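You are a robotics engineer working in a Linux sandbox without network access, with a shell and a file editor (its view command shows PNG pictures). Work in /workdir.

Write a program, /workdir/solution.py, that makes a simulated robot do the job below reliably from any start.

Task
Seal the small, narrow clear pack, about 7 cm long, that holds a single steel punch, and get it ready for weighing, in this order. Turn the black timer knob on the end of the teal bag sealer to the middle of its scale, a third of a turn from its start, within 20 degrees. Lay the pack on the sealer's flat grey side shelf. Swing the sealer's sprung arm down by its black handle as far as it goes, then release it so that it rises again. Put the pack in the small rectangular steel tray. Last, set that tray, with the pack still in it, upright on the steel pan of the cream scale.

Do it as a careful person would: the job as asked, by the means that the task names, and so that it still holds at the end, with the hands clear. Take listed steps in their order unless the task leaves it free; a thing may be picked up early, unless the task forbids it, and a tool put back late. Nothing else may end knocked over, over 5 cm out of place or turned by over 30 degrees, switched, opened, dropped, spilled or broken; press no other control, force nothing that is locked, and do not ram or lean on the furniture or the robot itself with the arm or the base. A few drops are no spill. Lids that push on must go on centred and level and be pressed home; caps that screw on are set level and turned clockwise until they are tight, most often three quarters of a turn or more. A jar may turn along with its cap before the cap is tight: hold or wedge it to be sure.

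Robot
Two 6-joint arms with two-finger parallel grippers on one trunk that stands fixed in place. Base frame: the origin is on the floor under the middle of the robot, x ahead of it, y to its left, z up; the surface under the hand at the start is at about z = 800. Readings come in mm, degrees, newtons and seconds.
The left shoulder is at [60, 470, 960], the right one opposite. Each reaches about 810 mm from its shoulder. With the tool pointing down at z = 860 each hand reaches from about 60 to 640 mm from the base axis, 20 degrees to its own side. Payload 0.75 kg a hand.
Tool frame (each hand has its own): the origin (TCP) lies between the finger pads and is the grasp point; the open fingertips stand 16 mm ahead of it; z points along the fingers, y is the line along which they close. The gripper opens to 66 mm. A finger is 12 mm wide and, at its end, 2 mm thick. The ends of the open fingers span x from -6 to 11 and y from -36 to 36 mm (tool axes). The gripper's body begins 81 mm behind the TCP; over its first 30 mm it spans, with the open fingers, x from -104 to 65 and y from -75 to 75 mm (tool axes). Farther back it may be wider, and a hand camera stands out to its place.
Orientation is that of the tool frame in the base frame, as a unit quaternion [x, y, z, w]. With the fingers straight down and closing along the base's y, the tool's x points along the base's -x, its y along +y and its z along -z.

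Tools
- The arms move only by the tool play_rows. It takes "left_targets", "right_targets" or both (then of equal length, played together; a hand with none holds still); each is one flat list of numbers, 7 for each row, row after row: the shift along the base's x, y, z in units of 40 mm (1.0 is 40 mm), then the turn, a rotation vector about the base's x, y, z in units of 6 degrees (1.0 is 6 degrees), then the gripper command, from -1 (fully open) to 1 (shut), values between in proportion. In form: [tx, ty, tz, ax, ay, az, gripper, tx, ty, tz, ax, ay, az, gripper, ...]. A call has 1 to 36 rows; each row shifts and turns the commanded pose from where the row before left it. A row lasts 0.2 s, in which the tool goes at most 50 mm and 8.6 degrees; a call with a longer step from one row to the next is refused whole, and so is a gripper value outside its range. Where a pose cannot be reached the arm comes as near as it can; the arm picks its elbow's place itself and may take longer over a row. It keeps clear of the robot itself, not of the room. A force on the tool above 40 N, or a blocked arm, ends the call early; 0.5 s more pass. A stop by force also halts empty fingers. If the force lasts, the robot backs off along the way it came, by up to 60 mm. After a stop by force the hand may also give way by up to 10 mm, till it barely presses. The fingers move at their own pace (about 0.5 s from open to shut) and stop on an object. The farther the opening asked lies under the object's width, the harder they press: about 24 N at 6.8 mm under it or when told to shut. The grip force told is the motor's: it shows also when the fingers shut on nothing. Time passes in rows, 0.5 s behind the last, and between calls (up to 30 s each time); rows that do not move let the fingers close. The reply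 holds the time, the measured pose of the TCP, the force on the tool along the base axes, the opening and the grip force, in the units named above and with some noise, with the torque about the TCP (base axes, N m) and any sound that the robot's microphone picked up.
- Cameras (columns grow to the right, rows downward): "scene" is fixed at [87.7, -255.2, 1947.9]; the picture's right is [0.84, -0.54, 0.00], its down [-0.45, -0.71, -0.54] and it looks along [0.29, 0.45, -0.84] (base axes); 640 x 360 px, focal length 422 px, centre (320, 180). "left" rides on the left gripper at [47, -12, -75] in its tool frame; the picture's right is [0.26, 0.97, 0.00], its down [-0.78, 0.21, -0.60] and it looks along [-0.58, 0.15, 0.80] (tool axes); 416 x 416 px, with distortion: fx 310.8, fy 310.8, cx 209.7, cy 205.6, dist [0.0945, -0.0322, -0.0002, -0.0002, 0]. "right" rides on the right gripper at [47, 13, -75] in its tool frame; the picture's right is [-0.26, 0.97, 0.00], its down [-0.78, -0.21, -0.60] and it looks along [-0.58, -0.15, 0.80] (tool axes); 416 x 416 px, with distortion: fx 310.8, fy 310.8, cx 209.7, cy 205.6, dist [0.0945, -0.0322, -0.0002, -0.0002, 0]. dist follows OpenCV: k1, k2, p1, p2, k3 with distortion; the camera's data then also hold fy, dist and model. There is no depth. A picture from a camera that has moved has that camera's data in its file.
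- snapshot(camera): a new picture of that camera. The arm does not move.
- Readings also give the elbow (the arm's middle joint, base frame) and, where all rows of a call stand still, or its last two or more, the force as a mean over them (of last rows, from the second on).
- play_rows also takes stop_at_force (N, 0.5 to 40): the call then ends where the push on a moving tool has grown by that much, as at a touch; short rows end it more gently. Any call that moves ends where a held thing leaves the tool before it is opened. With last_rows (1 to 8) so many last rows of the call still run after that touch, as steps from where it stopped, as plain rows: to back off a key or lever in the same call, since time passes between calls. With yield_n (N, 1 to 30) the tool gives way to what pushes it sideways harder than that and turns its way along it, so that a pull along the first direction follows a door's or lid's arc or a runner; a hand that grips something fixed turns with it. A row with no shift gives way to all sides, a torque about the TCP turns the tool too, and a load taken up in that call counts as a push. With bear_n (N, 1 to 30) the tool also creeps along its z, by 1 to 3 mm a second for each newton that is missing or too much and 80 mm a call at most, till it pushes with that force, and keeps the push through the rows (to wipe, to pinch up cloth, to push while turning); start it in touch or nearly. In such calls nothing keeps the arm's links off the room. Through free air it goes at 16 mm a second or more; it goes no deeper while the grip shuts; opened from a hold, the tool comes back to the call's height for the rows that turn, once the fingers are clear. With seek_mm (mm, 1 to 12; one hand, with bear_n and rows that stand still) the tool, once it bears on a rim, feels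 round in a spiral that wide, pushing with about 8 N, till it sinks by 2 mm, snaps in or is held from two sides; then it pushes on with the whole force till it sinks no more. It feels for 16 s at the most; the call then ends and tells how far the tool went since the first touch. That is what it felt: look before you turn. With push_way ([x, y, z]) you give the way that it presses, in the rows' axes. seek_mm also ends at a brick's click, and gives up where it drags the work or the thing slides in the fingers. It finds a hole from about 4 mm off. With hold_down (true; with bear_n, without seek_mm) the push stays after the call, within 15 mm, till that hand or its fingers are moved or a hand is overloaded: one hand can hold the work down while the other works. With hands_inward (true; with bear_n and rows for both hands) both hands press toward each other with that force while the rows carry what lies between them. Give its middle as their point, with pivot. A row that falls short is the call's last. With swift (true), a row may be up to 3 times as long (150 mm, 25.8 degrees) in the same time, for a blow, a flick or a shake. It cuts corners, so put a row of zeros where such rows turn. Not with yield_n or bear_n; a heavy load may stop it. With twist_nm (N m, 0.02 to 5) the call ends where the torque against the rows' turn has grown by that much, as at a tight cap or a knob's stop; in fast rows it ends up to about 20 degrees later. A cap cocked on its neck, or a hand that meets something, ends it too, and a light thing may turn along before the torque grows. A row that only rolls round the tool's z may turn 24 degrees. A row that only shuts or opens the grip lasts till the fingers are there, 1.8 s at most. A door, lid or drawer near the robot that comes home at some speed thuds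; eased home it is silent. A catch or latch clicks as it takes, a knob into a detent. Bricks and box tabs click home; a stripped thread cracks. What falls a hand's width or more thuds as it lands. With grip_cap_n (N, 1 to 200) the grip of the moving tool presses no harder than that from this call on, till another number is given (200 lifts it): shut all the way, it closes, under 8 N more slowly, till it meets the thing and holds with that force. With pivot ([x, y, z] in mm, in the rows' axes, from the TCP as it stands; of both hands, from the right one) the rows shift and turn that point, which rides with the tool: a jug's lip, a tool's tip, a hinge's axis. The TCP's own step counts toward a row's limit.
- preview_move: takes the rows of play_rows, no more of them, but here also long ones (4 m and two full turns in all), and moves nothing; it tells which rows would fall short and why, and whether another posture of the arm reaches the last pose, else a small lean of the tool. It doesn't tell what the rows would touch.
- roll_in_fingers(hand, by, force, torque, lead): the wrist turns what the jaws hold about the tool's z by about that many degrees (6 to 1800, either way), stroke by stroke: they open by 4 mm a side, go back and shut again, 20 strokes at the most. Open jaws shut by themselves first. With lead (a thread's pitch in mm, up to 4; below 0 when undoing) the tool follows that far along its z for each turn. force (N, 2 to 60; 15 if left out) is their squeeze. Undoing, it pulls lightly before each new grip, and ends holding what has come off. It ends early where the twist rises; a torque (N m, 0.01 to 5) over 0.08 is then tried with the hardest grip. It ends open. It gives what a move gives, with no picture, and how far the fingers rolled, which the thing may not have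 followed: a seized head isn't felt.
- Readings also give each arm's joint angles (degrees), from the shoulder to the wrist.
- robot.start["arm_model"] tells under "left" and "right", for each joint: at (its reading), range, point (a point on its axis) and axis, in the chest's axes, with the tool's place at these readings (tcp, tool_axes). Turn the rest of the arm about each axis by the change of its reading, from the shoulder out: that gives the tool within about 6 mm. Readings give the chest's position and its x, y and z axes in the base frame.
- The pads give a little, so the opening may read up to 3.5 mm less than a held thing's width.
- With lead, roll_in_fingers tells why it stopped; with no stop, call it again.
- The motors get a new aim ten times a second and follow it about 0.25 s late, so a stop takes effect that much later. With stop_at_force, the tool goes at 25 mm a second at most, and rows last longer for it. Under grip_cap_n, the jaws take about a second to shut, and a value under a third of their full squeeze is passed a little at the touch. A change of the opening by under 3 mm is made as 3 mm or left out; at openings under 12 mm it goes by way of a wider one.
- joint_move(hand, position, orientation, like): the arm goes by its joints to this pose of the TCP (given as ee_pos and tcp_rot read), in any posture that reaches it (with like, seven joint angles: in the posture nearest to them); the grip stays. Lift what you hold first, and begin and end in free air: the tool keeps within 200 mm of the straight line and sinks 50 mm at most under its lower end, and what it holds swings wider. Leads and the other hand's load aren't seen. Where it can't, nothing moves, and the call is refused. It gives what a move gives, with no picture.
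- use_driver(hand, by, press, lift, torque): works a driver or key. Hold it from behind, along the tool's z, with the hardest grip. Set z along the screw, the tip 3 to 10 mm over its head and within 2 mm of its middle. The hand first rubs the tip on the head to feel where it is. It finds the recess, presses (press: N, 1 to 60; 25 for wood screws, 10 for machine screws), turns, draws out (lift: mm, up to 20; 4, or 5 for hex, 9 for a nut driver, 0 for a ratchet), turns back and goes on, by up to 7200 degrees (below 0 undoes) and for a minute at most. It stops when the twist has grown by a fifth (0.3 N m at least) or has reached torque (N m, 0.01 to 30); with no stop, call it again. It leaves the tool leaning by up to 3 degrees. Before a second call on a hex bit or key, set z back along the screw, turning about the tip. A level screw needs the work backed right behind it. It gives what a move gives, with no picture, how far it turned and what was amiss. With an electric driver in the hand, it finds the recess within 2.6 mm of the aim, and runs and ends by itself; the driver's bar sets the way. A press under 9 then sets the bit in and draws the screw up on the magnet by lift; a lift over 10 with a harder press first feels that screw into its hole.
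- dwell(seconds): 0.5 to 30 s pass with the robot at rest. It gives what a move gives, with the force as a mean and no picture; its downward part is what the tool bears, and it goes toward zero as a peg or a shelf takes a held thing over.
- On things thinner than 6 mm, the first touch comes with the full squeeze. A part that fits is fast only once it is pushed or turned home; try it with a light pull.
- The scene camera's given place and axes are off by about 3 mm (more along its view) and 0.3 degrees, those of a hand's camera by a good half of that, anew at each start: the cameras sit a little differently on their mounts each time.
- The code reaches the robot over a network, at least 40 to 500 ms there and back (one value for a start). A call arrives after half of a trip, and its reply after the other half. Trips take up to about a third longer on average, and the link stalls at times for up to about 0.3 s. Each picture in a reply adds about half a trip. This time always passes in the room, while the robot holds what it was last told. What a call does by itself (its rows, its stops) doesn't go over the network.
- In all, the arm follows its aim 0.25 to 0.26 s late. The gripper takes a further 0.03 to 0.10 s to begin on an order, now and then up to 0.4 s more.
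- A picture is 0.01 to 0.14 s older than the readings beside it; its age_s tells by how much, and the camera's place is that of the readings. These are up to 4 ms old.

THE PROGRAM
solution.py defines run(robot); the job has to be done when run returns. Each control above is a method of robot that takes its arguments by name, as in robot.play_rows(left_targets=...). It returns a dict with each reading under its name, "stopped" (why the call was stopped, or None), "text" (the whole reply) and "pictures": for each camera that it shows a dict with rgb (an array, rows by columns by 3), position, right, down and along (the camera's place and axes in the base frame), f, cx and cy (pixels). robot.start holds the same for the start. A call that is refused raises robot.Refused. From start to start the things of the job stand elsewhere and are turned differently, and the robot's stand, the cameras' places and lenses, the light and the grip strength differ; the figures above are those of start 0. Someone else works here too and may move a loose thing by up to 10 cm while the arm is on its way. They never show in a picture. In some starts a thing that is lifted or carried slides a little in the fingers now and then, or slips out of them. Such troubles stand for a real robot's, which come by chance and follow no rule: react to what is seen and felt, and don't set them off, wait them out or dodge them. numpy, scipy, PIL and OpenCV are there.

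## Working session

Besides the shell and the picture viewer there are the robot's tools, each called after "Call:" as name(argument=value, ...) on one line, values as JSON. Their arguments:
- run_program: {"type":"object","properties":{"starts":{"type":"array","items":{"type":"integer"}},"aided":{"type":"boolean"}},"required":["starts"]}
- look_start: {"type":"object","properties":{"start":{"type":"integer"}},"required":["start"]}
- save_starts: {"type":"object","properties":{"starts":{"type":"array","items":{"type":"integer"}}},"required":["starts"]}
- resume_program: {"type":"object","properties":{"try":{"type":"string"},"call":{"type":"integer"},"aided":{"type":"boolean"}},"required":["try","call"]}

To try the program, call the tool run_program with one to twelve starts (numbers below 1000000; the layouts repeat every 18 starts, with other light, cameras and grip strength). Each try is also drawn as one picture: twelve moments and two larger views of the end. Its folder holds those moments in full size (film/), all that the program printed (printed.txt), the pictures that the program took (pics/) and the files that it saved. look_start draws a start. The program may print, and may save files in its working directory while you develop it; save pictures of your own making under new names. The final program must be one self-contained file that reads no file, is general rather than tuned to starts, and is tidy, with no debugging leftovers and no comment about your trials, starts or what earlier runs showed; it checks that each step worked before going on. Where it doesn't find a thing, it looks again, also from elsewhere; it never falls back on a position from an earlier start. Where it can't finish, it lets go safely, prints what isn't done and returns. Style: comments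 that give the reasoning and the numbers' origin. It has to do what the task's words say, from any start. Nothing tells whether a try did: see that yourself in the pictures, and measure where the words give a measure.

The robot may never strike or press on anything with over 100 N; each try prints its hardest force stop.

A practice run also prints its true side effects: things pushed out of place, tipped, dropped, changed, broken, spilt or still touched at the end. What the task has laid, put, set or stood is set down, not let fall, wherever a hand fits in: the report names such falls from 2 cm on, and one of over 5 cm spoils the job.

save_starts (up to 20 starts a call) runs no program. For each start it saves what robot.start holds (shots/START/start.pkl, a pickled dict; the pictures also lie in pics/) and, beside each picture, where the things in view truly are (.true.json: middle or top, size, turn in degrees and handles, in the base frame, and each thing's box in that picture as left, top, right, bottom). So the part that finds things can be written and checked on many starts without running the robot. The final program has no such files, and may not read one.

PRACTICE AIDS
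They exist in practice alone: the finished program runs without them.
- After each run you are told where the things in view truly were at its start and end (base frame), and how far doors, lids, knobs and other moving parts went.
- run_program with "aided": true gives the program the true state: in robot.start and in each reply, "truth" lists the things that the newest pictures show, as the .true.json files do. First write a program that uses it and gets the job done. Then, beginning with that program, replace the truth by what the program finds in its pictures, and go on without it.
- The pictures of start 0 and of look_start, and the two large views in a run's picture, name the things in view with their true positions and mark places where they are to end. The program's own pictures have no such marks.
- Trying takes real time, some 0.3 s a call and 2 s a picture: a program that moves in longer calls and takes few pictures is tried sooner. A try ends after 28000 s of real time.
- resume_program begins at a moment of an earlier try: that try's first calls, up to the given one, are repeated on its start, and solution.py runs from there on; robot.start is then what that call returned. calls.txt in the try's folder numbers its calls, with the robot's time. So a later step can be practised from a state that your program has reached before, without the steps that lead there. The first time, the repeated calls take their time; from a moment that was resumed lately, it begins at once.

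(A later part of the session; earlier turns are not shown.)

Call:
run_program(starts=[0,6,11,15,2,3,4,9,13,16], aided=true)

```text
start 0: the program ran to its end; ended at 297 s after 193 calls; force stops 0; side effects: none; picture: runs/016_start0/film.png
truly, at the start (base frame, mm): sealing time dial middle [371.0, 400.0, 833.0], turned to 0.0 degrees (shut 0.0, open 240.0); wrapped punch middle [485.0, 154.0, 808.0], turned 67.0 degrees; sealer tray top [560.0, 348.0, 875.0], turned -90.0 degrees; sealer arm middle [559.0, 400.0, 976.0], turned to -0.0 degrees (shut 0.0, open 22.0); parts tray top [392.0, -35.0, 804.0], turned 69.0 degrees; small parts tray middle [392.0, -35.0, 810.0], turned 69.0 degrees; scale pan top [654.0, 101.0, 870.0], turned 90.0 degrees; inspection stamp middle [450.0, -700.0, 835.0], turned -90.0 degrees
truly, at the end (base frame, mm): sealing time dial middle [371.0, 400.0, 833.0], turned to 118.8 degrees (shut 0.0, open 240.0); wrapped punch middle [658.0, 96.0, 890.0]; sealer tray top [560.0, 348.0, 875.0], turned -90.0 degrees; sealer arm middle [559.0, 400.0, 976.0], turned to -0.0 degrees (shut 0.0, open 22.0); parts tray top [664.0, 105.0, 874.0], turned 149.0 degrees; small parts tray middle [664.0, 105.0, 880.0], turned 149.0 degrees; scale pan top [654.0, 101.0, 870.0], turned 90.0 degrees; bag sealer middle [580.0, 338.0, 857.0], turned -90.0 degrees; inspection stamp middle [450.0, -700.0, 835.0], turned -90.0 degrees
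truly, parts that move: sealing time dial turns from 0 (shut) to 240 (open) degrees: 0 at the start, 0 to 118.8 on the way, 118.8 at the end; sealer arm turns from 0 (shut) to 22 (open) degrees: -0 at the start, -0 to 22 on the way, -0 at the end; tare key slides from 0 (shut) to 2 (open) mm: -0 at the start, -0 to -0 on the way, -0 at the end; scale's power key slides from 0 (shut) to 2 (open) mm: -0 at the start, -0 to -0 on the way, -0 at the end; degreaser spray trigger turns from 0 (shut) to 20 (open) degrees: -0 at the start, -0 to -0 on the way, -0 at the end
All done.

start 6: the program ran to its end; ended at 297 s after 195 calls; force stops 0; side effects: none; picture: runs/016_start6/film.png
truly, at the start (base frame, mm): sealing time dial middle [371.0, 200.0, 833.0], turned to 0.0 degrees (shut 0.0, open 240.0); wrapped punch middle [468.0, -2.0, 808.0], turned -82.0 degrees; sealer tray top [560.0, 148.0, 875.0], turned -90.0 degrees; sealer arm middle [559.0, 200.0, 976.0], turned to -0.0 degrees (shut 0.0, open 22.0); parts tray top [419.0, -160.0, 804.0], turned -135.0 degrees; small parts tray middle [419.0, -160.0, 810.0], turned -135.0 degrees; scale pan top [654.0, -99.0, 870.0], turned 90.0 degrees
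truly, at the end (base frame, mm): sealing time dial middle [371.0, 200.0, 833.0], turned to 116.1 degrees (shut 0.0, open 240.0); wrapped punch middle [656.0, -100.0, 890.0]; sealer tray top [560.0, 148.0, 875.0], turned -90.0 degrees; sealer arm middle [559.0, 200.0, 976.0], turned to -0.0 degrees (shut 0.0, open 22.0); parts tray top [646.0, -97.0, 874.0], turned 151.0 degrees; small parts tray middle [646.0, -97.0, 880.0], turned 151.0 degrees; scale pan top [654.0, -99.0, 870.0], turned 90.0 degrees
truly, parts that move: sealing time dial turns from 0 (shut) to 240 (open) degrees: 0 at the start, 0 to 116.1 on the way, 116.1 at the end; sealer arm turns from 0 (shut) to 22 (open) degrees: -0 at the start, -0 to 22 on the way, -0 at the end; tare key slides from 0 (shut) to 2 (open) mm: -0 at the start, -0 to -0 on the way, -0 at the end; scale's power key slides from 0 (shut) to 2 (open) mm: -0 at the start, -0 to -0 on the way, -0 at the end
All done.

start 11: the program ran to its end; ended at 323 s after 204 calls; force stops 0; side effects: none; picture: runs/016_start11/film.png
truly, at the start (base frame, mm): sealing time dial middle [371.0, 100.0, 833.0], turned to 0.0 degrees (shut 0.0, open 240.0); wrapped punch middle [371.0, -179.0, 808.0], turned -98.0 degrees; sealer arm middle [559.0, 100.0, 976.0], turned to -0.0 degrees (shut 0.0, open 22.0); parts tray top [483.0, -226.0, 804.0], turned 103.0 degrees; small parts tray middle [483.0, -226.0, 810.0], turned 103.0 degrees; scale pan top [654.0, -200.0, 870.0], turned 90.0 degrees
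truly, at the end (base frame, mm): sealing time dial middle [371.0, 100.0, 833.0], turned to 122.9 degrees (shut 0.0, open 240.0); wrapped punch middle [647.0, -192.0, 890.0]; sealer arm middle [559.0, 100.0, 976.0], turned to -0.0 degrees (shut 0.0, open 22.0); parts tray top [659.0, -189.0, 874.0], turned -175.0 degrees; small parts tray middle [659.0, -189.0, 880.0], turned -175.0 degrees; scale pan top [654.0, -200.0, 870.0], turned 90.0 degrees
truly, parts that move: sealing time dial turns from 0 (shut) to 240 (open) degrees: 0 at the start, 0 to 122.9 on the way, 122.9 at the end; sealer arm turns from 0 (shut) to 22 (open) degrees: -0 at the start, -0 to 22 on the way, -0 at the end; scale's power key slides from 0 (shut) to 2 (open) mm: -0 at the start, -0 to -0 on the way, -0 at the end; tare key slides from 0 (shut) to 2 (open) mm: -0 at the start, -0 to -0 on the way, -0 at the end; degreaser spray trigger turns from 0 (shut) to 20 (open) degrees: -0 at the start, -0 to -0 on the way, -0 at the end
fill_tray: the tray has been moved
All done.

start 15: the program ran to its end; ended at 370 s after 247 calls; force stops 2, the hardest at 40 N; side effects: none; picture: runs/016_start15/film.png
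truly, at the start (base frame, mm): sealing time dial middle [321.0, 250.0, 833.0], turned to 0.0 degrees (shut 0.0, open 240.0); wrapped punch middle [429.0, 23.0, 808.0], turned -178.0 degrees; sealer tray top [510.0, 198.0, 875.0], turned -90.0 degrees; sealer arm middle [509.0, 250.0, 976.0], turned to -0.0 degrees (shut 0.0, open 22.0); parts tray top [351.0, -149.0, 804.0], turned 171.0 degrees; small parts tray middle [351.0, -149.0, 810.0], turned 171.0 degrees; scale pan top [604.0, -49.0, 870.0], turned 90.0 degrees; bag sealer middle [530.0, 189.0, 857.0], turned -90.0 degrees
truly, at the end (base frame, mm): wrapped punch middle [603.0, -46.0, 891.0]; sealer tray top [510.0, 198.0, 875.0], turned -90.0 degrees; sealer arm middle [509.0, 250.0, 976.0], turned to -0.0 degrees (shut 0.0, open 22.0); parts tray top [609.0, -36.0, 874.0], turned -125.0 degrees; small parts tray middle [609.0, -36.0, 880.0], turned -125.0 degrees; scale pan top [604.0, -49.0, 870.0], turned 90.0 degrees
truly, parts that move: sealing time dial turns from 0 (shut) to 240 (open) degrees: 0 at the start, 0 to 124.5 on the way, 124.5 at the end; sealer arm turns from 0 (shut) to 22 (open) degrees: -0 at the start, -0 to 22 on the way, -0 at the end; tare key slides from 0 (shut) to 2 (open) mm: -0 at the start, -0 to -0 on the way, -0 at the end; scale's power key slides from 0 (shut) to 2 (open) mm: -0 at the start, -0 to -0 on the way, -0 at the end
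fill_tray: the left arm was stopped (left hand): the force on the tool passed its limit at 40 N (the readings are from after the stop); the commanded pose is now the measured one
fill_tray: the left arm was stopped (left hand): the force on the tool passed its limit at 40 N (the readings are from after the stop); the commanded pose is now the measured one
All done.

start 2: the program ran to its end; ended at 293 s after 194 calls; force stops 0; side effects: none; picture: runs/016_start2/film.png
truly, at the start (base frame, mm): sealing time dial middle [371.0, 200.0, 833.0], turned to 0.0 degrees (shut 0.0, open 240.0); wrapped punch middle [402.0, -23.0, 808.0], turned -119.0 degrees; sealer tray top [560.0, 148.0, 875.0], turned -90.0 degrees; sealer arm middle [559.0, 200.0, 976.0], turned to -0.0 degrees (shut 0.0, open 22.0); parts tray top [342.0, -176.0, 804.0], turned -83.0 degrees; small parts tray middle [342.0, -176.0, 810.0], turned -83.0 degrees; scale pan top [654.0, -99.0, 870.0], turned 90.0 degrees
truly, at the end (base frame, mm): sealing time dial middle [371.0, 200.0, 833.0], turned to 119.7 degrees (shut 0.0, open 240.0); wrapped punch middle [642.0, -94.0, 891.0]; sealer tray top [560.0, 148.0, 875.0], turned -90.0 degrees; sealer arm middle [559.0, 200.0, 976.0], turned to -0.0 degrees (shut 0.0, open 22.0); parts tray top [649.0, -96.0, 874.0], turned 15.0 degrees; small parts tray middle [649.0, -96.0, 880.0], turned 15.0 degrees; scale pan top [654.0, -99.0, 870.0], turned 90.0 degrees
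truly, parts that move: sealing time dial turns from 0 (shut) to 240 (open) degrees: 0 at the start, 0 to 119.7 on the way, 119.7 at the end; sealer arm turns from 0 (shut) to 22 (open) degrees: -0 at the start, -0 to 22 on the way, -0 at the end; tare key slides from 0 (shut) to 2 (open) mm: -0 at the start, -0 to -0 on the way, -0 at the end; scale's power key slides from 0 (shut) to 2 (open) mm: -0 at the start, -0 to -0 on the way, -0 at the end; degreaser spray trigger turns from 0 (shut) to 20 (open) degrees: -0 at the start, -0 to -0 on the way, -0 at the end
fill_tray: the tray has been moved
All done.

start 3: the program ran to its end; ended at 248 s after 182 calls; force stops 0; side effects: none; picture: runs/016_start3/film.png
truly, at the start (base frame, mm): sealing time dial middle [371.0, 200.0, 833.0], turned to 0.0 degrees (shut 0.0, open 240.0); wrapped punch middle [451.0, -30.0, 808.0], turned -152.0 degrees; sealer tray top [560.0, 148.0, 875.0], turned -90.0 degrees; sealer arm middle [559.0, 200.0, 976.0], turned to -0.0 degrees (shut 0.0, open 22.0); parts tray top [360.0, -130.0, 804.0], turned 5.0 degrees; small parts tray middle [360.0, -130.0, 810.0], turned 5.0 degrees; scale pan top [654.0, -99.0, 870.0], turned 90.0 degrees
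truly, at the end (base frame, mm): sealing time dial middle [371.0, 200.0, 833.0], turned to 115.1 degrees (shut 0.0, open 240.0); wrapped punch middle [657.0, -96.0, 890.0]; sealer tray top [560.0, 148.0, 875.0], turned -90.0 degrees; sealer arm middle [559.0, 200.0, 976.0], turned to -0.0 degrees (shut 0.0, open 22.0); parts tray top [660.0, -96.0, 874.0], turned 27.0 degrees; small parts tray middle [660.0, -96.0, 880.0], turned 27.0 degrees; scale pan top [654.0, -99.0, 870.0], turned 90.0 degrees
truly, parts that move: sealing time dial turns from 0 (shut) to 240 (open) degrees: 0 at the start, 0 to 115.1 on the way, 115.1 at the end; sealer arm turns from 0 (shut) to 22 (open) degrees: -0 at the start, -0 to 22 on the way, -0 at the end; scale's power key slides from 0 (shut) to 2 (open) mm: -0 at the start, -0 to -0 on the way, -0 at the end; tare key slides from 0 (shut) to 2 (open) mm: -0 at the start, -0 to -0 on the way, -0 at the end
All done.

start 4: the program ran to its end; ended at 316 s after 182 calls; force stops 0; side effects: none; picture: runs/016_start4/film.png
truly, at the start (base frame, mm): sealing time dial middle [321.0, 200.0, 833.0], turned to 0.0 degrees (shut 0.0, open 240.0); wrapped punch middle [389.0, 2.0, 808.0], turned -85.0 degrees; sealer tray top [510.0, 148.0, 875.0], turned -90.0 degrees; sealer arm middle [509.0, 200.0, 976.0], turned to -0.0 degrees (shut 0.0, open 22.0); parts tray top [383.0, -112.0, 804.0], turned 106.0 degrees; small parts tray middle [383.0, -112.0, 810.0], turned 106.0 degrees; scale pan top [604.0, -99.0, 870.0], turned 90.0 degrees
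truly, at the end (base frame, mm): sealing time dial middle [321.0, 199.0, 833.0], turned to 118.6 degrees (shut 0.0, open 240.0); wrapped punch middle [618.0, -99.0, 890.0]; sealer tray top [510.0, 147.0, 875.0], turned -90.0 degrees; sealer arm middle [509.0, 199.0, 976.0], turned to -0.0 degrees (shut 0.0, open 22.0); parts tray top [604.0, -104.0, 874.0], turned -163.0 degrees; small parts tray middle [604.0, -104.0, 880.0], turned -163.0 degrees; scale pan top [604.0, -99.0, 870.0], turned 90.0 degrees
truly, parts that move: sealing time dial turns from 0 (shut) to 240 (open) degrees: 0 at the start, 0 to 118.6 on the way, 118.6 at the end; sealer arm turns from 0 (shut) to 22 (open) degrees: -0 at the start, -0 to 22 on the way, -0 at the end; tare key slides from 0 (shut) to 2 (open) mm: -0 at the start, -0 to -0 on the way, -0 at the end; scale's power key slides from 0 (shut) to 2 (open) mm: -0 at the start, -0 to -0 on the way, -0 at the end; degreaser spray trigger turns from 0 (shut) to 20 (open) degrees: -0 at the start, -0 to -0 on the way, -0 at the end
All done.

start 9: the program ran to its end; ended at 308 s after 197 calls; force stops 0; side effects: none; picture: runs/016_start9/film.png
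truly, at the start (base frame, mm): sealing time dial middle [371.0, 400.0, 833.0], turned to 0.0 degrees (shut 0.0, open 240.0); wrapped punch middle [452.0, 123.0, 808.0], turned -7.0 degrees; sealer tray top [560.0, 348.0, 875.0], turned -90.0 degrees; sealer arm middle [559.0, 400.0, 976.0], turned to -0.0 degrees (shut 0.0, open 22.0); parts tray top [377.0, -31.0, 804.0], turned -69.0 degrees; small parts tray middle [377.0, -31.0, 810.0], turned -69.0 degrees; scale pan top [654.0, 101.0, 870.0], turned 90.0 degrees; inspection stamp middle [450.0, -700.0, 835.0], turned -90.0 degrees
truly, at the end (base frame, mm): sealing time dial middle [371.0, 400.0, 833.0], turned to 118.6 degrees (shut 0.0, open 240.0); wrapped punch middle [633.0, 125.0, 891.0]; sealer tray top [560.0, 348.0, 875.0], turned -90.0 degrees; sealer arm middle [559.0, 400.0, 976.0], turned to -0.0 degrees (shut 0.0, open 22.0); parts tray top [640.0, 116.0, 874.0], turned -46.0 degrees; small parts tray middle [640.0, 116.0, 880.0], turned -46.0 degrees; scale pan top [654.0, 101.0, 870.0], turned 90.0 degrees; bag sealer middle [580.0, 339.0, 857.0], turned -90.0 degrees; inspection stamp middle [450.0, -700.0, 835.0], turned -90.0 degrees
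truly, parts that move: sealing time dial turns from 0 (shut) to 240 (open) degrees: 0 at the start, 0 to 118.6 on the way, 118.6 at the end; sealer arm turns from 0 (shut) to 22 (open) degrees: -0 at the start, -0 to 22 on the way, -0 at the end; tare key slides from 0 (shut) to 2 (open) mm: -0 at the start, -0 to -0 on the way, -0 at the end
All done.

start 13: the program ran to its end; ended at 278 s after 195 calls; force stops 0; side effects: none; picture: runs/016_start13/film.png
truly, at the start (base frame, mm): sealing time dial middle [371.0, 400.0, 833.0], turned to 0.0 degrees (shut 0.0, open 240.0); wrapped punch middle [505.0, 100.0, 808.0], turned 140.0 degrees; sealer tray top [560.0, 348.0, 875.0], turned -90.0 degrees; sealer arm middle [559.0, 400.0, 976.0], turned to -0.0 degrees (shut 0.0, open 22.0); parts tray top [382.0, -23.0, 804.0], turned 127.0 degrees; small parts tray middle [382.0, -23.0, 810.0], turned 127.0 degrees; scale pan top [654.0, 101.0, 870.0], turned 90.0 degrees; inspection stamp middle [450.0, -700.0, 835.0], turned -90.0 degrees
truly, at the end (base frame, mm): sealing time dial middle [371.0, 400.0, 833.0], turned to 113.4 degrees (shut 0.0, open 240.0); wrapped punch middle [626.0, 108.0, 890.0]; sealer tray top [560.0, 348.0, 875.0], turned -90.0 degrees; sealer arm middle [559.0, 400.0, 976.0], turned to -0.0 degrees (shut 0.0, open 22.0); parts tray top [628.0, 110.0, 874.0], turned 132.0 degrees; small parts tray middle [628.0, 110.0, 880.0], turned 132.0 degrees; scale pan top [654.0, 101.0, 870.0], turned 90.0 degrees; bag sealer middle [580.0, 338.0, 857.0], turned -90.0 degrees; inspection stamp middle [450.0, -700.0, 835.0], turned -90.0 degrees
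truly, parts that move: sealing time dial turns from 0 (shut) to 240 (open) degrees: 0 at the start, 0 to 113.4 on the way, 113.4 at the end; sealer arm turns from 0 (shut) to 22 (open) degrees: -0 at the start, -0 to 22 on the way, -0 at the end; tare key slides from 0 (shut) to 2 (open) mm: -0 at the start, -0 to -0 on the way, -0 at the end; scale's power key slides from 0 (shut) to 2 (open) mm: -0 at the start, -0 to -0 on the way, -0 at the end
All done.

start 16: the program ran to its end; ended at 304 s after 191 calls; force stops 0; side effects: none; picture: runs/016_start16/film.png
truly, at the start (base frame, mm): sealing time dial middle [321.0, 250.0, 833.0], turned to 0.0 degrees (shut 0.0, open 240.0); wrapped punch middle [454.0, 18.0, 808.0], turned -100.0 degrees; sealer tray top [510.0, 198.0, 875.0], turned -90.0 degrees; sealer arm middle [509.0, 250.0, 976.0], turned to -0.0 degrees (shut 0.0, open 22.0); parts tray top [314.0, -92.0, 804.0], turned -14.0 degrees; small parts tray middle [314.0, -92.0, 810.0], turned -14.0 degrees; scale pan top [604.0, -49.0, 870.0], turned 90.0 degrees; bag sealer middle [530.0, 189.0, 857.0], turned -90.0 degrees
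truly, at the end (base frame, mm): sealing time dial middle [321.0, 250.0, 833.0], turned to 121.8 degrees (shut 0.0, open 240.0); wrapped punch middle [597.0, -67.0, 890.0]; sealer tray top [510.0, 198.0, 875.0], turned -90.0 degrees; sealer arm middle [509.0, 250.0, 976.0], turned to -0.0 degrees (shut 0.0, open 22.0); parts tray top [595.0, -69.0, 874.0], turned 12.0 degrees; small parts tray middle [595.0, -69.0, 880.0], turned 12.0 degrees; scale pan top [604.0, -49.0, 870.0], turned 90.0 degrees; bag sealer middle [530.0, 189.0, 857.0], turned -90.0 degrees
truly, parts that move: sealing time dial turns from 0 (shut) to 240 (open) degrees: 0 at the start, 0 to 121.8 on the way, 121.8 at the end; sealer arm turns from 0 (shut) to 22 (open) degrees: -0 at the start, -0 to 22 on the way, -0 at the end; tare key slides from 0 (shut) to 2 (open) mm: -0 at the start, -0 to -0 on the way, -0 at the end; scale's power key slides from 0 (shut) to 2 (open) mm: -0 at the start, -0 to -0 on the way, -0 at the end; degreaser spray trigger turns from 0 (shut) to 20 (open) degrees: -0 at the start, -0 to -0 on the way, -0 at the end
All done.
```

```bash
cd /workdir; ls; wc -l src/*.py dev/spy.py; python3 dev/digest.py 016 | head -150
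```

```text
bak
chk.py
dev
pics
runs
shots
solution.py
src
start0
tb.py
  197 src/a_head.py
  149 src/b_arm_model.py
  226 src/c_view.py
  256 src/d_finders.py
  256 src/e_planning.py
  169 src/f_arm.py
  500 src/g_job.py
   66 dev/spy.py
 1819 total
016_start0 d.99 d.99 d.95 d.99 d.99 d.97 d.00 P1.12/0.48 [pl c1.1 l10/10] e1 pe(2,-2,0.47) 
  53   MOVED wrapped punch [485.0, 154.0, 808.0] -> [491.0, 164.0, 817.0] None None
   e1 e0 P1.45/0.65 h[0.-2.0.] P1.46/0.64 [pl c0.2 l25/25] P1.45/0.66 [pl c0.2 l25/25] T.00 P0.06/0.04 T.96 e2 pe(2,4,0.6) e1 T.98 P1.20/0.04 [tl c1.7 l45/45] T.98 P1.23 [tl c1.2 l45/45] T.91 e1 e10 T.96 P1.25 OK
016_start11 d.97 d.99 d.90 d.98 d.99 d.90 d.99 T.97 P0.22/0.20 P1.30/0.51 [pr c1.4 l35/35] e2 pe(8,-10,0.66) e2 pe(-3,2,0.69) 
  64   MOVED wrapped punch [371.0, -179.0, 808.0] -> [369.0, -185.0, 816.0] None None
   e-1 P1.43/0.47 h[-0.-5.30.] P1.45/0.50 [pr c0.3 l30/30] P1.43/0.39 [pr c0.5 l30/30] T.99 P0.00 
  117   MOVED small parts tray [483.0, -226.0, 810.0] -> [444.0, -196.0, 810.0] 98.0 0
   
  118   MOVED small parts tray [444.0, -196.0, 810.0] -> [428.0, -183.0, 810.0] 98.0 0
   T- 
  119   MOVED small parts tray [428.0, -183.0, 810.0] -> [412.0, -171.0, 810.0] 98.0 0
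   T- T- 
  !!123 fill_tray: the tray has been moved
   P1.40/0.38 [pr c0.6 l30/30] T.98 P0.04/0.02 T.94 e-1 pe(3,-6,0.67) e3 T.00 P1.30/0.27 [tr c0.5 l30/30] T.00 P1.40/0.25 [tr c0.2 l30/30] T.99 e1 e-0 T.95 P1.16/0.57 OK
016_start13 d.99 d.99 d.99 d.98 d.98 d.00 d.97 P1.11/0.60 [pl c0.9 l30/30] e4 pe(0,-4,0.67) e4 P1.38/0.75 h[-0.2.50.] P1.38/0.37 [pl c0.0 l20/20] P1.39/0.42 [pl c0.0 l20/20] T.94 P0.13/0.08 T.98 e3 pe(8,3,0.51) e3 pe(2,0,0.58) e-0 T.95 P1.28 [tl c1.1 l35/35] T.97 P1.28 [tl c1.0 l35/35] T.96 e-1 e-2 T.99 P1.31/0.00 OK
016_start15 d.99 d.99 d.99 d.98 d.98 d.99 d.99 P1.17/0.27 [pl c4.5 l-5/10] e1 pe(-10,-10,0.46) e1 pe(15,9,0.47) e1 
  78   MOVED wrapped punch [429.0, 23.0, 808.0] -> [423.0, 24.0, 816.0] None None
   e0 P1.28/0.58 h[0.-7.50.] P1.31/0.64 [pl c2.9 l40/40] P1.31/0.62 [pl c2.9 l40/40] T.98 P0.00/0.00 T.98 
  !!139 fill_tray: the left arm was stopped (left hand): the force on the tool passed its limit at 40 N (the readings 
   P1.29/0.62 [pl c2.9 l40/40] T.99 P0.02 T.98 
  !!152 fill_tray: the left arm was stopped (left hand): the force on the tool passed its limit at 40 N (the readings 
   P1.31/0.61 [pl c2.9 l40/40] T.99 P0.03 T.98 e3 pe(9,10,0.54) e2 pe(-2,0,0.59) e3 T.96 P1.47/0.20 [tr c0.9 l40/40] T.97 P1.27/0.17 [tr c0.6 l40/40] T.94 e3 e1 T.98 P0.93/0.49 OK
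016_start16 d.99 d.95 d.97 d.97 d.96 d.98 d.99 P1.22/0.52 [pl c2.6 l10/10] e2 pe(-3,-5,0.49) 
  55   MOVED wrapped punch [454.0, 18.0, 808.0] -> [455.0, 20.0, 815.0] None None
   e2 e1 P1.35/0.54 h[0.-1.0.] P1.35/0.45 [pl c0.4 l30/30] P1.37/0.46 [pl c0.3 l30/30] T.99 P T.00 e6 pe(-6,-8,0.67) e8 T.98 P1.41/0.33 [tr c0.5 l40/40] T.97 P1.55/0.37 [tr c0.4 l35/35] T.92 e10 e4 T.91 P1.39/0.66 OK
016_start2 d.98 d.97 d.93 d.98 d.96 d.95 d.94 P1.31/0.39 [pl c2.0 l30/30] e-0 pe(4,-12,0.73) e4 P1.05/0.77 h[-0.9.0.] P0.69/0.43 [pr c2.4 l50/35] P0.74/0.48 [pr c2.3 l50/35] T.97 P0.04 
  103   MOVED small parts tray [342.0, -176.0, 810.0] -> [385.0, -219.0, 810.0] -84.0 0
   
  104   MOVED small parts tray [385.0, -219.0, 810.0] -> [403.0, -236.0, 810.0] -84.0 0
   T- T- T- 
  !!109 fill_tray: the tray has been moved
   P0.63/0.62 P0.77/0.61 [pr c2.2 l55/40] T.92 P0.00 T.87 e3 pe(-6,11,0.55) e4 T.93 P1.12/0.21 [tr c0.7 l40/40] T.00 P1.36/0.04 [tr c0.4 l40/40] T.00 e1 e1 T.97 P1.16/0.27 OK
016_start3 d.99 d.99 d.97 d.99 d.99 d.98 d.00 P1.18/0.44 [pr c5.5 l35/50] e-1 pe(-6,2,0.47) e6 P1.33/0.67 h[-0.-7.0.] P1.20/0.82 [pr c1.5 l45/30] P1.24/0.64 [pr c2.2 l50/35] T.92 P0.10/0.01 T.97 e4 pe(-2,1,0.44) e0 T.92 P1.38/0.46 [tr c0.7 l45/45] T.94 P1.36/0.44 [tr c0.7 l45/45] T.97 e-0 e5 T.95 P1.10 OK
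016_start4 d.99 d.97 d.99 d.96 d.96 d.97 d.99 T- P1.30/0.54 [pl c2.2 l30/30] e2 pe(3,-3,0.64) e1 P1.46/0.71 h[-0.-4.50.] P1.44/0.56 [pl c0.5 l30/30] P1.46/0.71 [pl c0.5 l30/30] T.99 P0.07/0.01 T.99 e1 pe(4,-7,0.56) e4 T.96 P1.56/0.27 [tr c0.2 l30/30] T.99 P1.55/0.16 [tr c0.2 l30/30] T.99 e0 e6 T.95 P1.30/0.39 OK
016_start6 d.99 d.99 d.99 d.99 d.98 d.99 d.99 P1.07/0.63 [pl c5.5 l40/40] e-1 pe(4,3,0.67) e-2 P1.50/0.37 h[-0.-6.0.] P1.33/0.54 [pr c3.0 l45/30] P1.43/0.51 [pr c2.2 l45/30] T.99 P0.02/0.02 T.96 e-6 pe(8,-11,0.57) e-6 pe(3,-2,0.62) e-2 T.98 P1.33/0.03 [tr c2.0 l40/40] T.99 P1.33/0.72 [tr c1.9 l40/40] T.88 e11 e6 T.94 P1.09/0.09 OK
016_start9 d.99 d.98 d.95 d.99 d.99 d.94 d.99 P1.26/0.31 [pl c0.3 l10/10] e-2 pe(9,1,0.41) e-2 pe(-2,0,0.48) e1 P1.23/0.52 h[0.9.50.] P1.30/0.48 [pl c0.4 l15/15] P1.27/0.47 [pl c0.1 l20/20] T.98 P0.01/0.01 T.96 e4 pe(-2,6,0.48) e1 T.99 P1.12/0.14 [tl c1.2 l40/40] T.95 P1.03/0.18 [tl c1.1 l35/35] T.99 e2 e6 T.97 P1.05/0.30 OK
```

```bash
cd /workdir; cat src/a_head.py src/b_arm_model.py
```

```text
"""Seal a pack that holds a steel punch and get it ready for weighing.

The steps: set the sealer's timer, lay the pack on the sealer's shelf, swing the
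sealer's arm down and let it rise, put the pack in the tray, set the tray on the scale.

The scene camera gives a rough map (good to about a centimetre). A hand reads its own
tilt up to 6 degrees wrong, so each thing is found again with that hand's camera from
close by, where the tilt matters little, and heights are found by touch. Most of the work
lies near the end of both arms' reach, so hand and lean are chosen by a search over
grips, with a model of the arms and of the things on the bench.

Units are mm, degrees and newtons; places are in the base frame unless said otherwise.
"""
import copy
import itertools

import cv2
import numpy as np
from scipy import ndimage
from scipy.optimize import minimize
from scipy.sparse.csgraph import dijkstra
from scipy.spatial.transform import Rotation

X, Y, Z = np.eye(3)
HANDS = ("left", "right")


class Trouble(Exception):
    """A step cannot be done as things stand."""


# ---------------------------------------------------------------------------- geometry

def turn(axis, degrees):
    """Rotation matrix (or a stack of them) about an axis."""
    return Rotation.from_rotvec(np.multiply.outer(np.radians(degrees), axis)).as_matrix()


def turn_vector(matrix):
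    """Rotation vector of a matrix, in degrees."""
    return np.degrees(Rotation.from_matrix(matrix).as_rotvec())


def bearing(vector):
    return np.degrees(np.arctan2(vector[..., 1], vector[..., 0]))


def wrap(degrees, period=360.0):
    return (degrees + period / 2) % period - period / 2


def ring(radius, degrees):
    return radius * np.stack([np.cos(np.radians(degrees)), np.sin(np.radians(degrees))], axis=-1)


def grid(*axes):
    return np.array(list(itertools.product(*axes)), float)


class Frame:
    """A rigid pose, or a stack of them: an origin and a matrix whose columns are the axes."""

    def __init__(self, origin, axes=np.eye(3)):
        origin, axes = np.array(origin, float), np.array(axes, float)
        stack = np.broadcast_shapes(origin.shape[:-1], axes.shape[:-2])
        self.origin, self.axes = np.broadcast_to(origin, stack + (3,)), np.broadcast_to(axes, stack + (3, 3))

    @classmethod
    def flat(cls, origin, yaw):
        return cls(origin, turn(Z, yaw))

    @classmethod
    def join(cls, frames):
        return cls(np.vstack([f.origin for f in frames]), np.vstack([f.axes.reshape(-1, 3, 3) for f in frames]))

    @property
    def yaw(self):
        return bearing(self.axes[..., 0])

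    def __call__(self, points):
        """From this frame's coordinates to the outer ones."""
        return np.einsum("...ij,...j->...i", self.axes, np.asarray(points, float)) + self.origin

    def local(self, points):
        return (np.asarray(points, float) - self.origin) @ self.axes

    def inverse(self):
        return Frame(self.local(np.zeros(3)), self.axes.T)

    def __mul__(self, inner):
        return Frame(self(inner.origin), self.axes @ inner.axes)

    def __add__(self, shift):
        return Frame(self.origin + shift, self.axes)

    def __getitem__(self, index):
        return Frame(self.origin[index], self.axes[index])

    def __len__(self):
        return len(self.origin)

    def at_height(self, height):
        return Frame(self.origin * (X + Y) + np.multiply.outer(height, Z), self.axes)

    def turned(self, matrix, centre):
        return Frame(centre + matrix @ (self.origin - centre), matrix @ self.axes)

    def line_to(self, other, mm, degrees):
        """The poses of a straight move to another pose, in steps of at most that size."""
        shift, spin = other.origin - self.origin, turn_vector(other.axes @ self.axes.T)
        steps = int(max(np.linalg.norm(shift) / mm, np.linalg.norm(spin) / degrees)) + 1
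        shares = np.arange(1, steps + 1) / steps
        return Frame(self.origin + np.outer(shares, shift), turn(spin, shares) @ self.axes)

    def through(self, corners, mm, degrees):
        return Frame.join([a.line_to(b, mm, degrees) for a, b in zip([self, *corners], corners)])

    def distance(self, other):
        return np.linalg.norm(other.origin - self.origin)

    def angle(self, other):
        return np.linalg.norm(turn_vector(other.axes @ self.axes.T))


class Box:
    """A box given by two opposite corners in a frame."""

    def __init__(self, frame, low, high):
        self.frame, self.low, self.high = frame, np.array(low, float), np.array(high, float)

    def corners(self, margin=0.0):
        return self.frame(grid(*zip(self.low - margin, self.high + margin)))

    def distance(self, points):
        """Signed distance of points from the box's skin."""
        local = self.frame.local(points)
        out = np.maximum(self.low - local, local - self.high)
        return np.linalg.norm(np.maximum(out, 0), axis=-1) + np.minimum(out.max(axis=-1), 0)


def tool_axes(yaw, pitch=0.0, roll=0.0):
    """Fingers down, then leant forward by pitch, sideways by roll, and turned to face yaw."""
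    return turn(Z, yaw) @ turn(X, roll) @ turn(-Y, pitch) @ np.diag([-1.0, 1.0, -1.0])


# ------------------------------------------------------------------- the things' shapes
# Sizes were measured in rectified camera pictures. Each thing's frame stands on its support.

BENCH_Z = 800.0
WORK_MIDDLE, WORK_RADIUS = np.array([450.0, 0.0, BENCH_Z]), 400.0  # all of the bench that the hands reach between them

# The sealer's frame lies under the middle of its knob, with x along the body.
KNOB = np.array([0.0, 0.0, 33.0])
KNOB_RADIUS, KNOB_FACE_X, PANEL_X = 10.5, -7.0, 8.0
LABEL_HALF_WIDTH, LABEL_LOW, LABEL_HIGH = 35.5, 10.7, 67.2
HINGE = np.array([379.0, 0.0, 97.0])
HANDLE_TOP = np.array([68.0, 0.0, 248.0])  # the middle of the handle's upper face, arm raised
LEVER_SWING = 22.0
SHELF_Z = 75.0

# The scale's frame lies under the middle of its pan, with x towards its keys.
PAN_HALF = np.array([94.0, 105.0])
PAN_Z = 70.0

# The tray's and the pack's frames lie under their middles, with x along their length.
TRAY_HALF = np.array([62.5, 37.5])
TRAY_RIM, TRAY_FLOOR, TRAY_CORNER = 20.0, 4.0, 9.0
PUNCH_LENGTH, PUNCH_RADIUS, PUNCH_HEIGHT = 58.0, 6.0, 7.0


def sealer_parts(sealer, swing=0.0):
    """The sealer as named boxes, from the lowest up, with its arm swung down by so much."""
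    lever = sealer * Frame(HINGE, turn(Y, LEVER_SWING - swing))
    return {
        "knob": Box(sealer, [-8, -11, 22], [8, 11, 44]),
        "body": Box(sealer, [9, -40, 9], [408, 40, 72]),
        "near leg": Box(sealer, [103, -163, 0], [119, -147, 72]),
        "far leg": Box(sealer, [259, -163, 0], [275, -147, 72]),
        "shelf": Box(sealer, [99, -164, 72], [279, -18, SHELF_Z]),
        "jaw": Box(sealer, [59, -17, 71], [319, 17, 76]),
        "hinge": Box(sealer, [356, -30, 71], [398, 30, 110]),
        "lever": Box(lever, [-305, -16, -11], [16, 16, 10]),
        "handle": Box(lever, [-383, -22, 0], [-305, 22, 22]),
    }


def scale_box(scale):
    return Box(scale, [-96, -106, 0], [152, 106, PAN_Z])


def tray_box(tray):
    return Box(tray, [*-TRAY_HALF, 0], [*TRAY_HALF, TRAY_RIM])


def pack_box(pack):
    # The film stands up to 39 mm high once the fingers have rolled the pack on its edge.
    return Box(pack, [-38, -20, 0], [38, 20, 39])


# ------------------------------------------------------------------- a model of the arms
# Lengths and limits are those of robot.start["arm_model"]. The left arm's upright joints read
# with the other sign; here all angles have the right arm's sense.

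SHOULDERS = {"left": np.array([60.0, 470.0, 960.0]), "right": np.array([60.0, -470.0, 960.0])}
JOINT_SIGNS = {"left": np.array([-1, 1, 1, -1, 1, -1]), "right": np.ones(6)}
UPPER_ARM, FOREARM, HAND = np.array([60.0, 0.0, 300.0]), 300.0, 200.0
JOINT_LOW = np.array([-175, -104, 2, -175, -105, -175])
JOINT_HIGH = np.array([175, 70, 178, 175, 126, 175])
REACH = 598.0  # shoulder to wrist: 606 at full stretch, less what it takes to make up for sag
WIDE_OPEN = 66.0

# The hand as balls (x, y, z, radius) in the tool frame. A finger's y counts from its pad.
FINGER_BALLS = np.array([(s * x, y, z, r) for s in (-1, 1)
                         for x, y, z, r in ((4, 0, 13, 3), (8, 4, -4, 6), (12, 8, -25, 9))])
HAND_BALLS = np.array([(x, y, -60, 17) for x in (-15, 15) for y in (-42, -14, 14, 42)]  # the fingers' roots
                      + [(0, y, -92, 24) for y in (-54, -18, 18, 54)]  # their rail
                      + [(53, y, -85, 14) for y in (-13, 13)]  # the hand's camera, either hand
                      + [(-80, 0, -124, 33), (-45, 0, -124, 25)]  # the box on the hand's back
                      + [(0, 0, z, 39) for z in (-130, -165, -200)], float)  # motor and wrist

FURNITURE = {"bench": Box(Frame([0, 0, 0]), [-999, -1999, 0], [1999, 1999, BENCH_Z]),
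             "deck": Box(Frame([0, 0, 0]), [-300, -600, 790], [180, 600, 833]),
             "pole": Box(Frame([0, 0, 0]), [-100, -40, 0], [-20, 40, 2000])}


def forward(hand, joints):
    """The elbow's place and the tool's pose for these joint angles."""
    q = np.transpose(joints)
    upper = turn(Z, q[0]) @ turn(Y, q[1])
    fore = upper @ turn(Y, q[2])
    elbow = SHOULDERS[hand] + upper @ UPPER_ARM
    axes = fore @ turn(Z, q[3]) @ turn(Y, q[4]) @ turn(Z, q[5])
    return elbow, Frame(elbow + FOREARM * fore[..., 2] + HAND * axes[..., 2], axes)


def unease(room, plenty):
    """A cost that is 0 with plenty of room, rises to 1 as the room runs out, and is then infinite."""
    return np.where(room > 0, np.clip(1 - room / plenty, 0, 1) ** 2, np.inf)


def postures(hand, tools):
    """Joint angles for a stack of tool poses and how awkward they are; index 0 or 1 is the wrist's side."""
    wrist = tools([0, 0, -HAND]) - SHOULDERS[hand]
    span, upper = np.linalg.norm(wrist, axis=1), np.linalg.norm(UPPER_ARM)
    bend = np.arccos(np.clip((span ** 2 - upper ** 2 - FOREARM ** 2) / (2 * upper * FOREARM), -1, 1))
    lean = np.arccos(wrist[:, 2] / span) - np.arctan2(FOREARM * np.sin(bend), upper + FOREARM * np.cos(bend))
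    crook = np.arctan2(UPPER_ARM[0], UPPER_ARM[2])
    arm = [bearing(wrist), np.degrees(lean - crook), np.degrees(bend + crook)]
    rest = (turn(Z, arm[0]) @ turn(Y, arm[1] + arm[2])).swapaxes(1, 2) @ tools.axes
    joints = np.array([np.stack(arm + [bearing(side * rest[:, :, 2]),
                                       side * np.degrees(np.arccos(rest[:, 2, 2].clip(-1, 1))),
                                       bearing(side * rest[:, 2] * [-1, 1, 0])], axis=1) for side in (1, -1)])
    spare = np.minimum(joints - JOINT_LOW, JOINT_HIGH - joints).min(axis=2)
    # A straight wrist is singular: there a small move of the tool spins the forearm.
    return joints, 2 * unease(REACH - span, 30) + unease(spare - 4, 20) + unease(np.abs(joints[..., 4]) - 10, 20)


def leading(hand, joints, lead):
    """The commands that take an arm through postures, when the command now leads the first of them by lead.

    A joint stays put while its command is within a band of friction, which gravity shifts and widens.
    So a joint that turns back needs its command moved across the band first: 2.7 degrees or 25 mm at
    the outstretched shoulder. The bands are taken a little narrower than measured, so as not to overshoot.
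    """
    elbow, tools = forward(hand, joints)
    masses = (elbow + tools([0, 0, -HAND]) + tools([0, 0, -120])) / 3 - SHOULDERS[hand]
    arm = (masses[:, :2] * ring(1.0, joints[:, 0])).sum(axis=1)[:, None]  # of gravity about the shoulder
    middle = np.array([0, 0, -0.35, 0, 0, 0]) - arm * [0, 0.00375, 0, 0, 0, 0]
    half = np.array([0.15, 0.45, 0.4, 0.25, 0.25, 0.25]) + arm * [0, 0.0016, 0, 0, 0, 0]
    # A lead beyond the band is a load or a push. It is kept for a small correction, not for a new move.
    most = 5 if np.abs(joints[-1] - joints[0]).max() < 3 else 1
    places = [np.clip((lead - middle[0]) / half[0], -most, most)]
    for step in np.diff(joints, axis=0):
        places.append(np.clip(places[-1] + 12 * step, np.minimum(places[-1], -1), np.maximum(places[-1], 1)))
    return (joints + middle + half * places)[1:]


def arm_balls(hand, joints, opening, load=()):
    """Centres (ball, posture, 3) and radii of balls that fill an arm, and how many of the first are fingers or load."""
    elbow, tools = forward(hand, joints)
    finger = FINGER_BALLS + [0, opening / 2, 0, 0]
    tips = np.vstack([finger, finger * [1, -1, 1, 1], np.reshape(load, (-1, 4))])
    balls = np.vstack([tips, HAND_BALLS])
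    # A hand that is 3.5 degrees off its reading is 6 percent of the way from its tips off its place.
    radii = balls[:, 3] + 0.06 * np.linalg.norm(balls[:, :3], axis=1)
    wrist, shares = tools([0, 0, -HAND]), np.linspace(1 / 6, 1, 6)[:, None, None]
    centres = np.vstack([tools(balls[:, None, :3]), wrist + shares * (elbow - wrist),
                         elbow + shares[:4] * (SHOULDERS[hand] - elbow)])
    return centres, np.r_[radii, np.full(10, 45.0)], len(tips)


def clearance(hand, joints, opening, boxes, touching=(), load=()):
    """The least gap between arm and boxes for each of a stack of postures.

    The fingers, and the balls of a load (tool frame), may touch the boxes named in touching.
    """
    centres, radii, tips = arm_balls(hand, joints, opening, load)
    return np.min([(box.distance(centres) - radii[:, None])[tips * (name in touching):].min(axis=0)
                   for name, box in boxes.items()], axis=0)


def follow(hand, joints, path):
    """The postures along a finely stepped path of the tool, or None where the arm cannot follow it."""
    both, awkward = postures(hand, path)
    side = int(joints[4] < 0)
    if not np.isfinite(awkward[side]).all() or np.abs(np.diff(np.vstack([joints, both[side]]), axis=0)).max() > 40:
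        return None
    return both[side]


def unlike(joints, like):
    """By how much postures differ, in the joints whose errors move the fingertips."""
    return np.abs(joints - like)[..., :5].max(axis=-1)


def between(start, end, degrees):
    return np.linspace(start, end, int(np.abs(end - start).max() / degrees) + 2)


def route(hand, start, end, opening, boxes):
    """Postures that lead from one to another through free air, joined by straight moves of the joints."""
    ends = np.array([start, end])
    need = min(25.0, clearance(hand, ends, opening, boxes).min() - 2)

    def free(a, b):
        return clearance(hand, between(a, b, 3), opening, boxes).min() > need

    if free(start, end):
        return [end]
    # Try by way of postures with the arm lifted or drawn in, and with the wrist as at either end.
    nodes = [start, end] + [np.r_[a[:3] + (0, -lift, bend), b[3:]].clip(JOINT_LOW + 5, JOINT_HIGH - 5)
                            for a in ends for b in ends
                            for lift, bend in ((10, 0), (25, 0), (45, 25), (15, -35), (30, -60))]
    length = np.array([[np.linalg.norm((a - b) * [3, 3, 2, 1, 1, 0.5]) + 20 for a in nodes] for b in nodes])
    while True:  # take the shortest way and strike out its blocked legs until it has none
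        total, before = dijkstra(length, indices=0, return_predecessors=True)
        if np.isinf(total[1]):
            raise Trouble(f"the {hand} arm has no free way")
        way = [1]
        while way[0]:
            way.insert(0, before[way[0]])
        blocked = [leg for leg in zip(way, way[1:]) if not free(nodes[leg[0]], nodes[leg[1]])]
        if not blocked:
            return [nodes[i] for i in way[1:]]
        for a, b in blocked:
            length[a, b] = length[b, a] = np.inf
```

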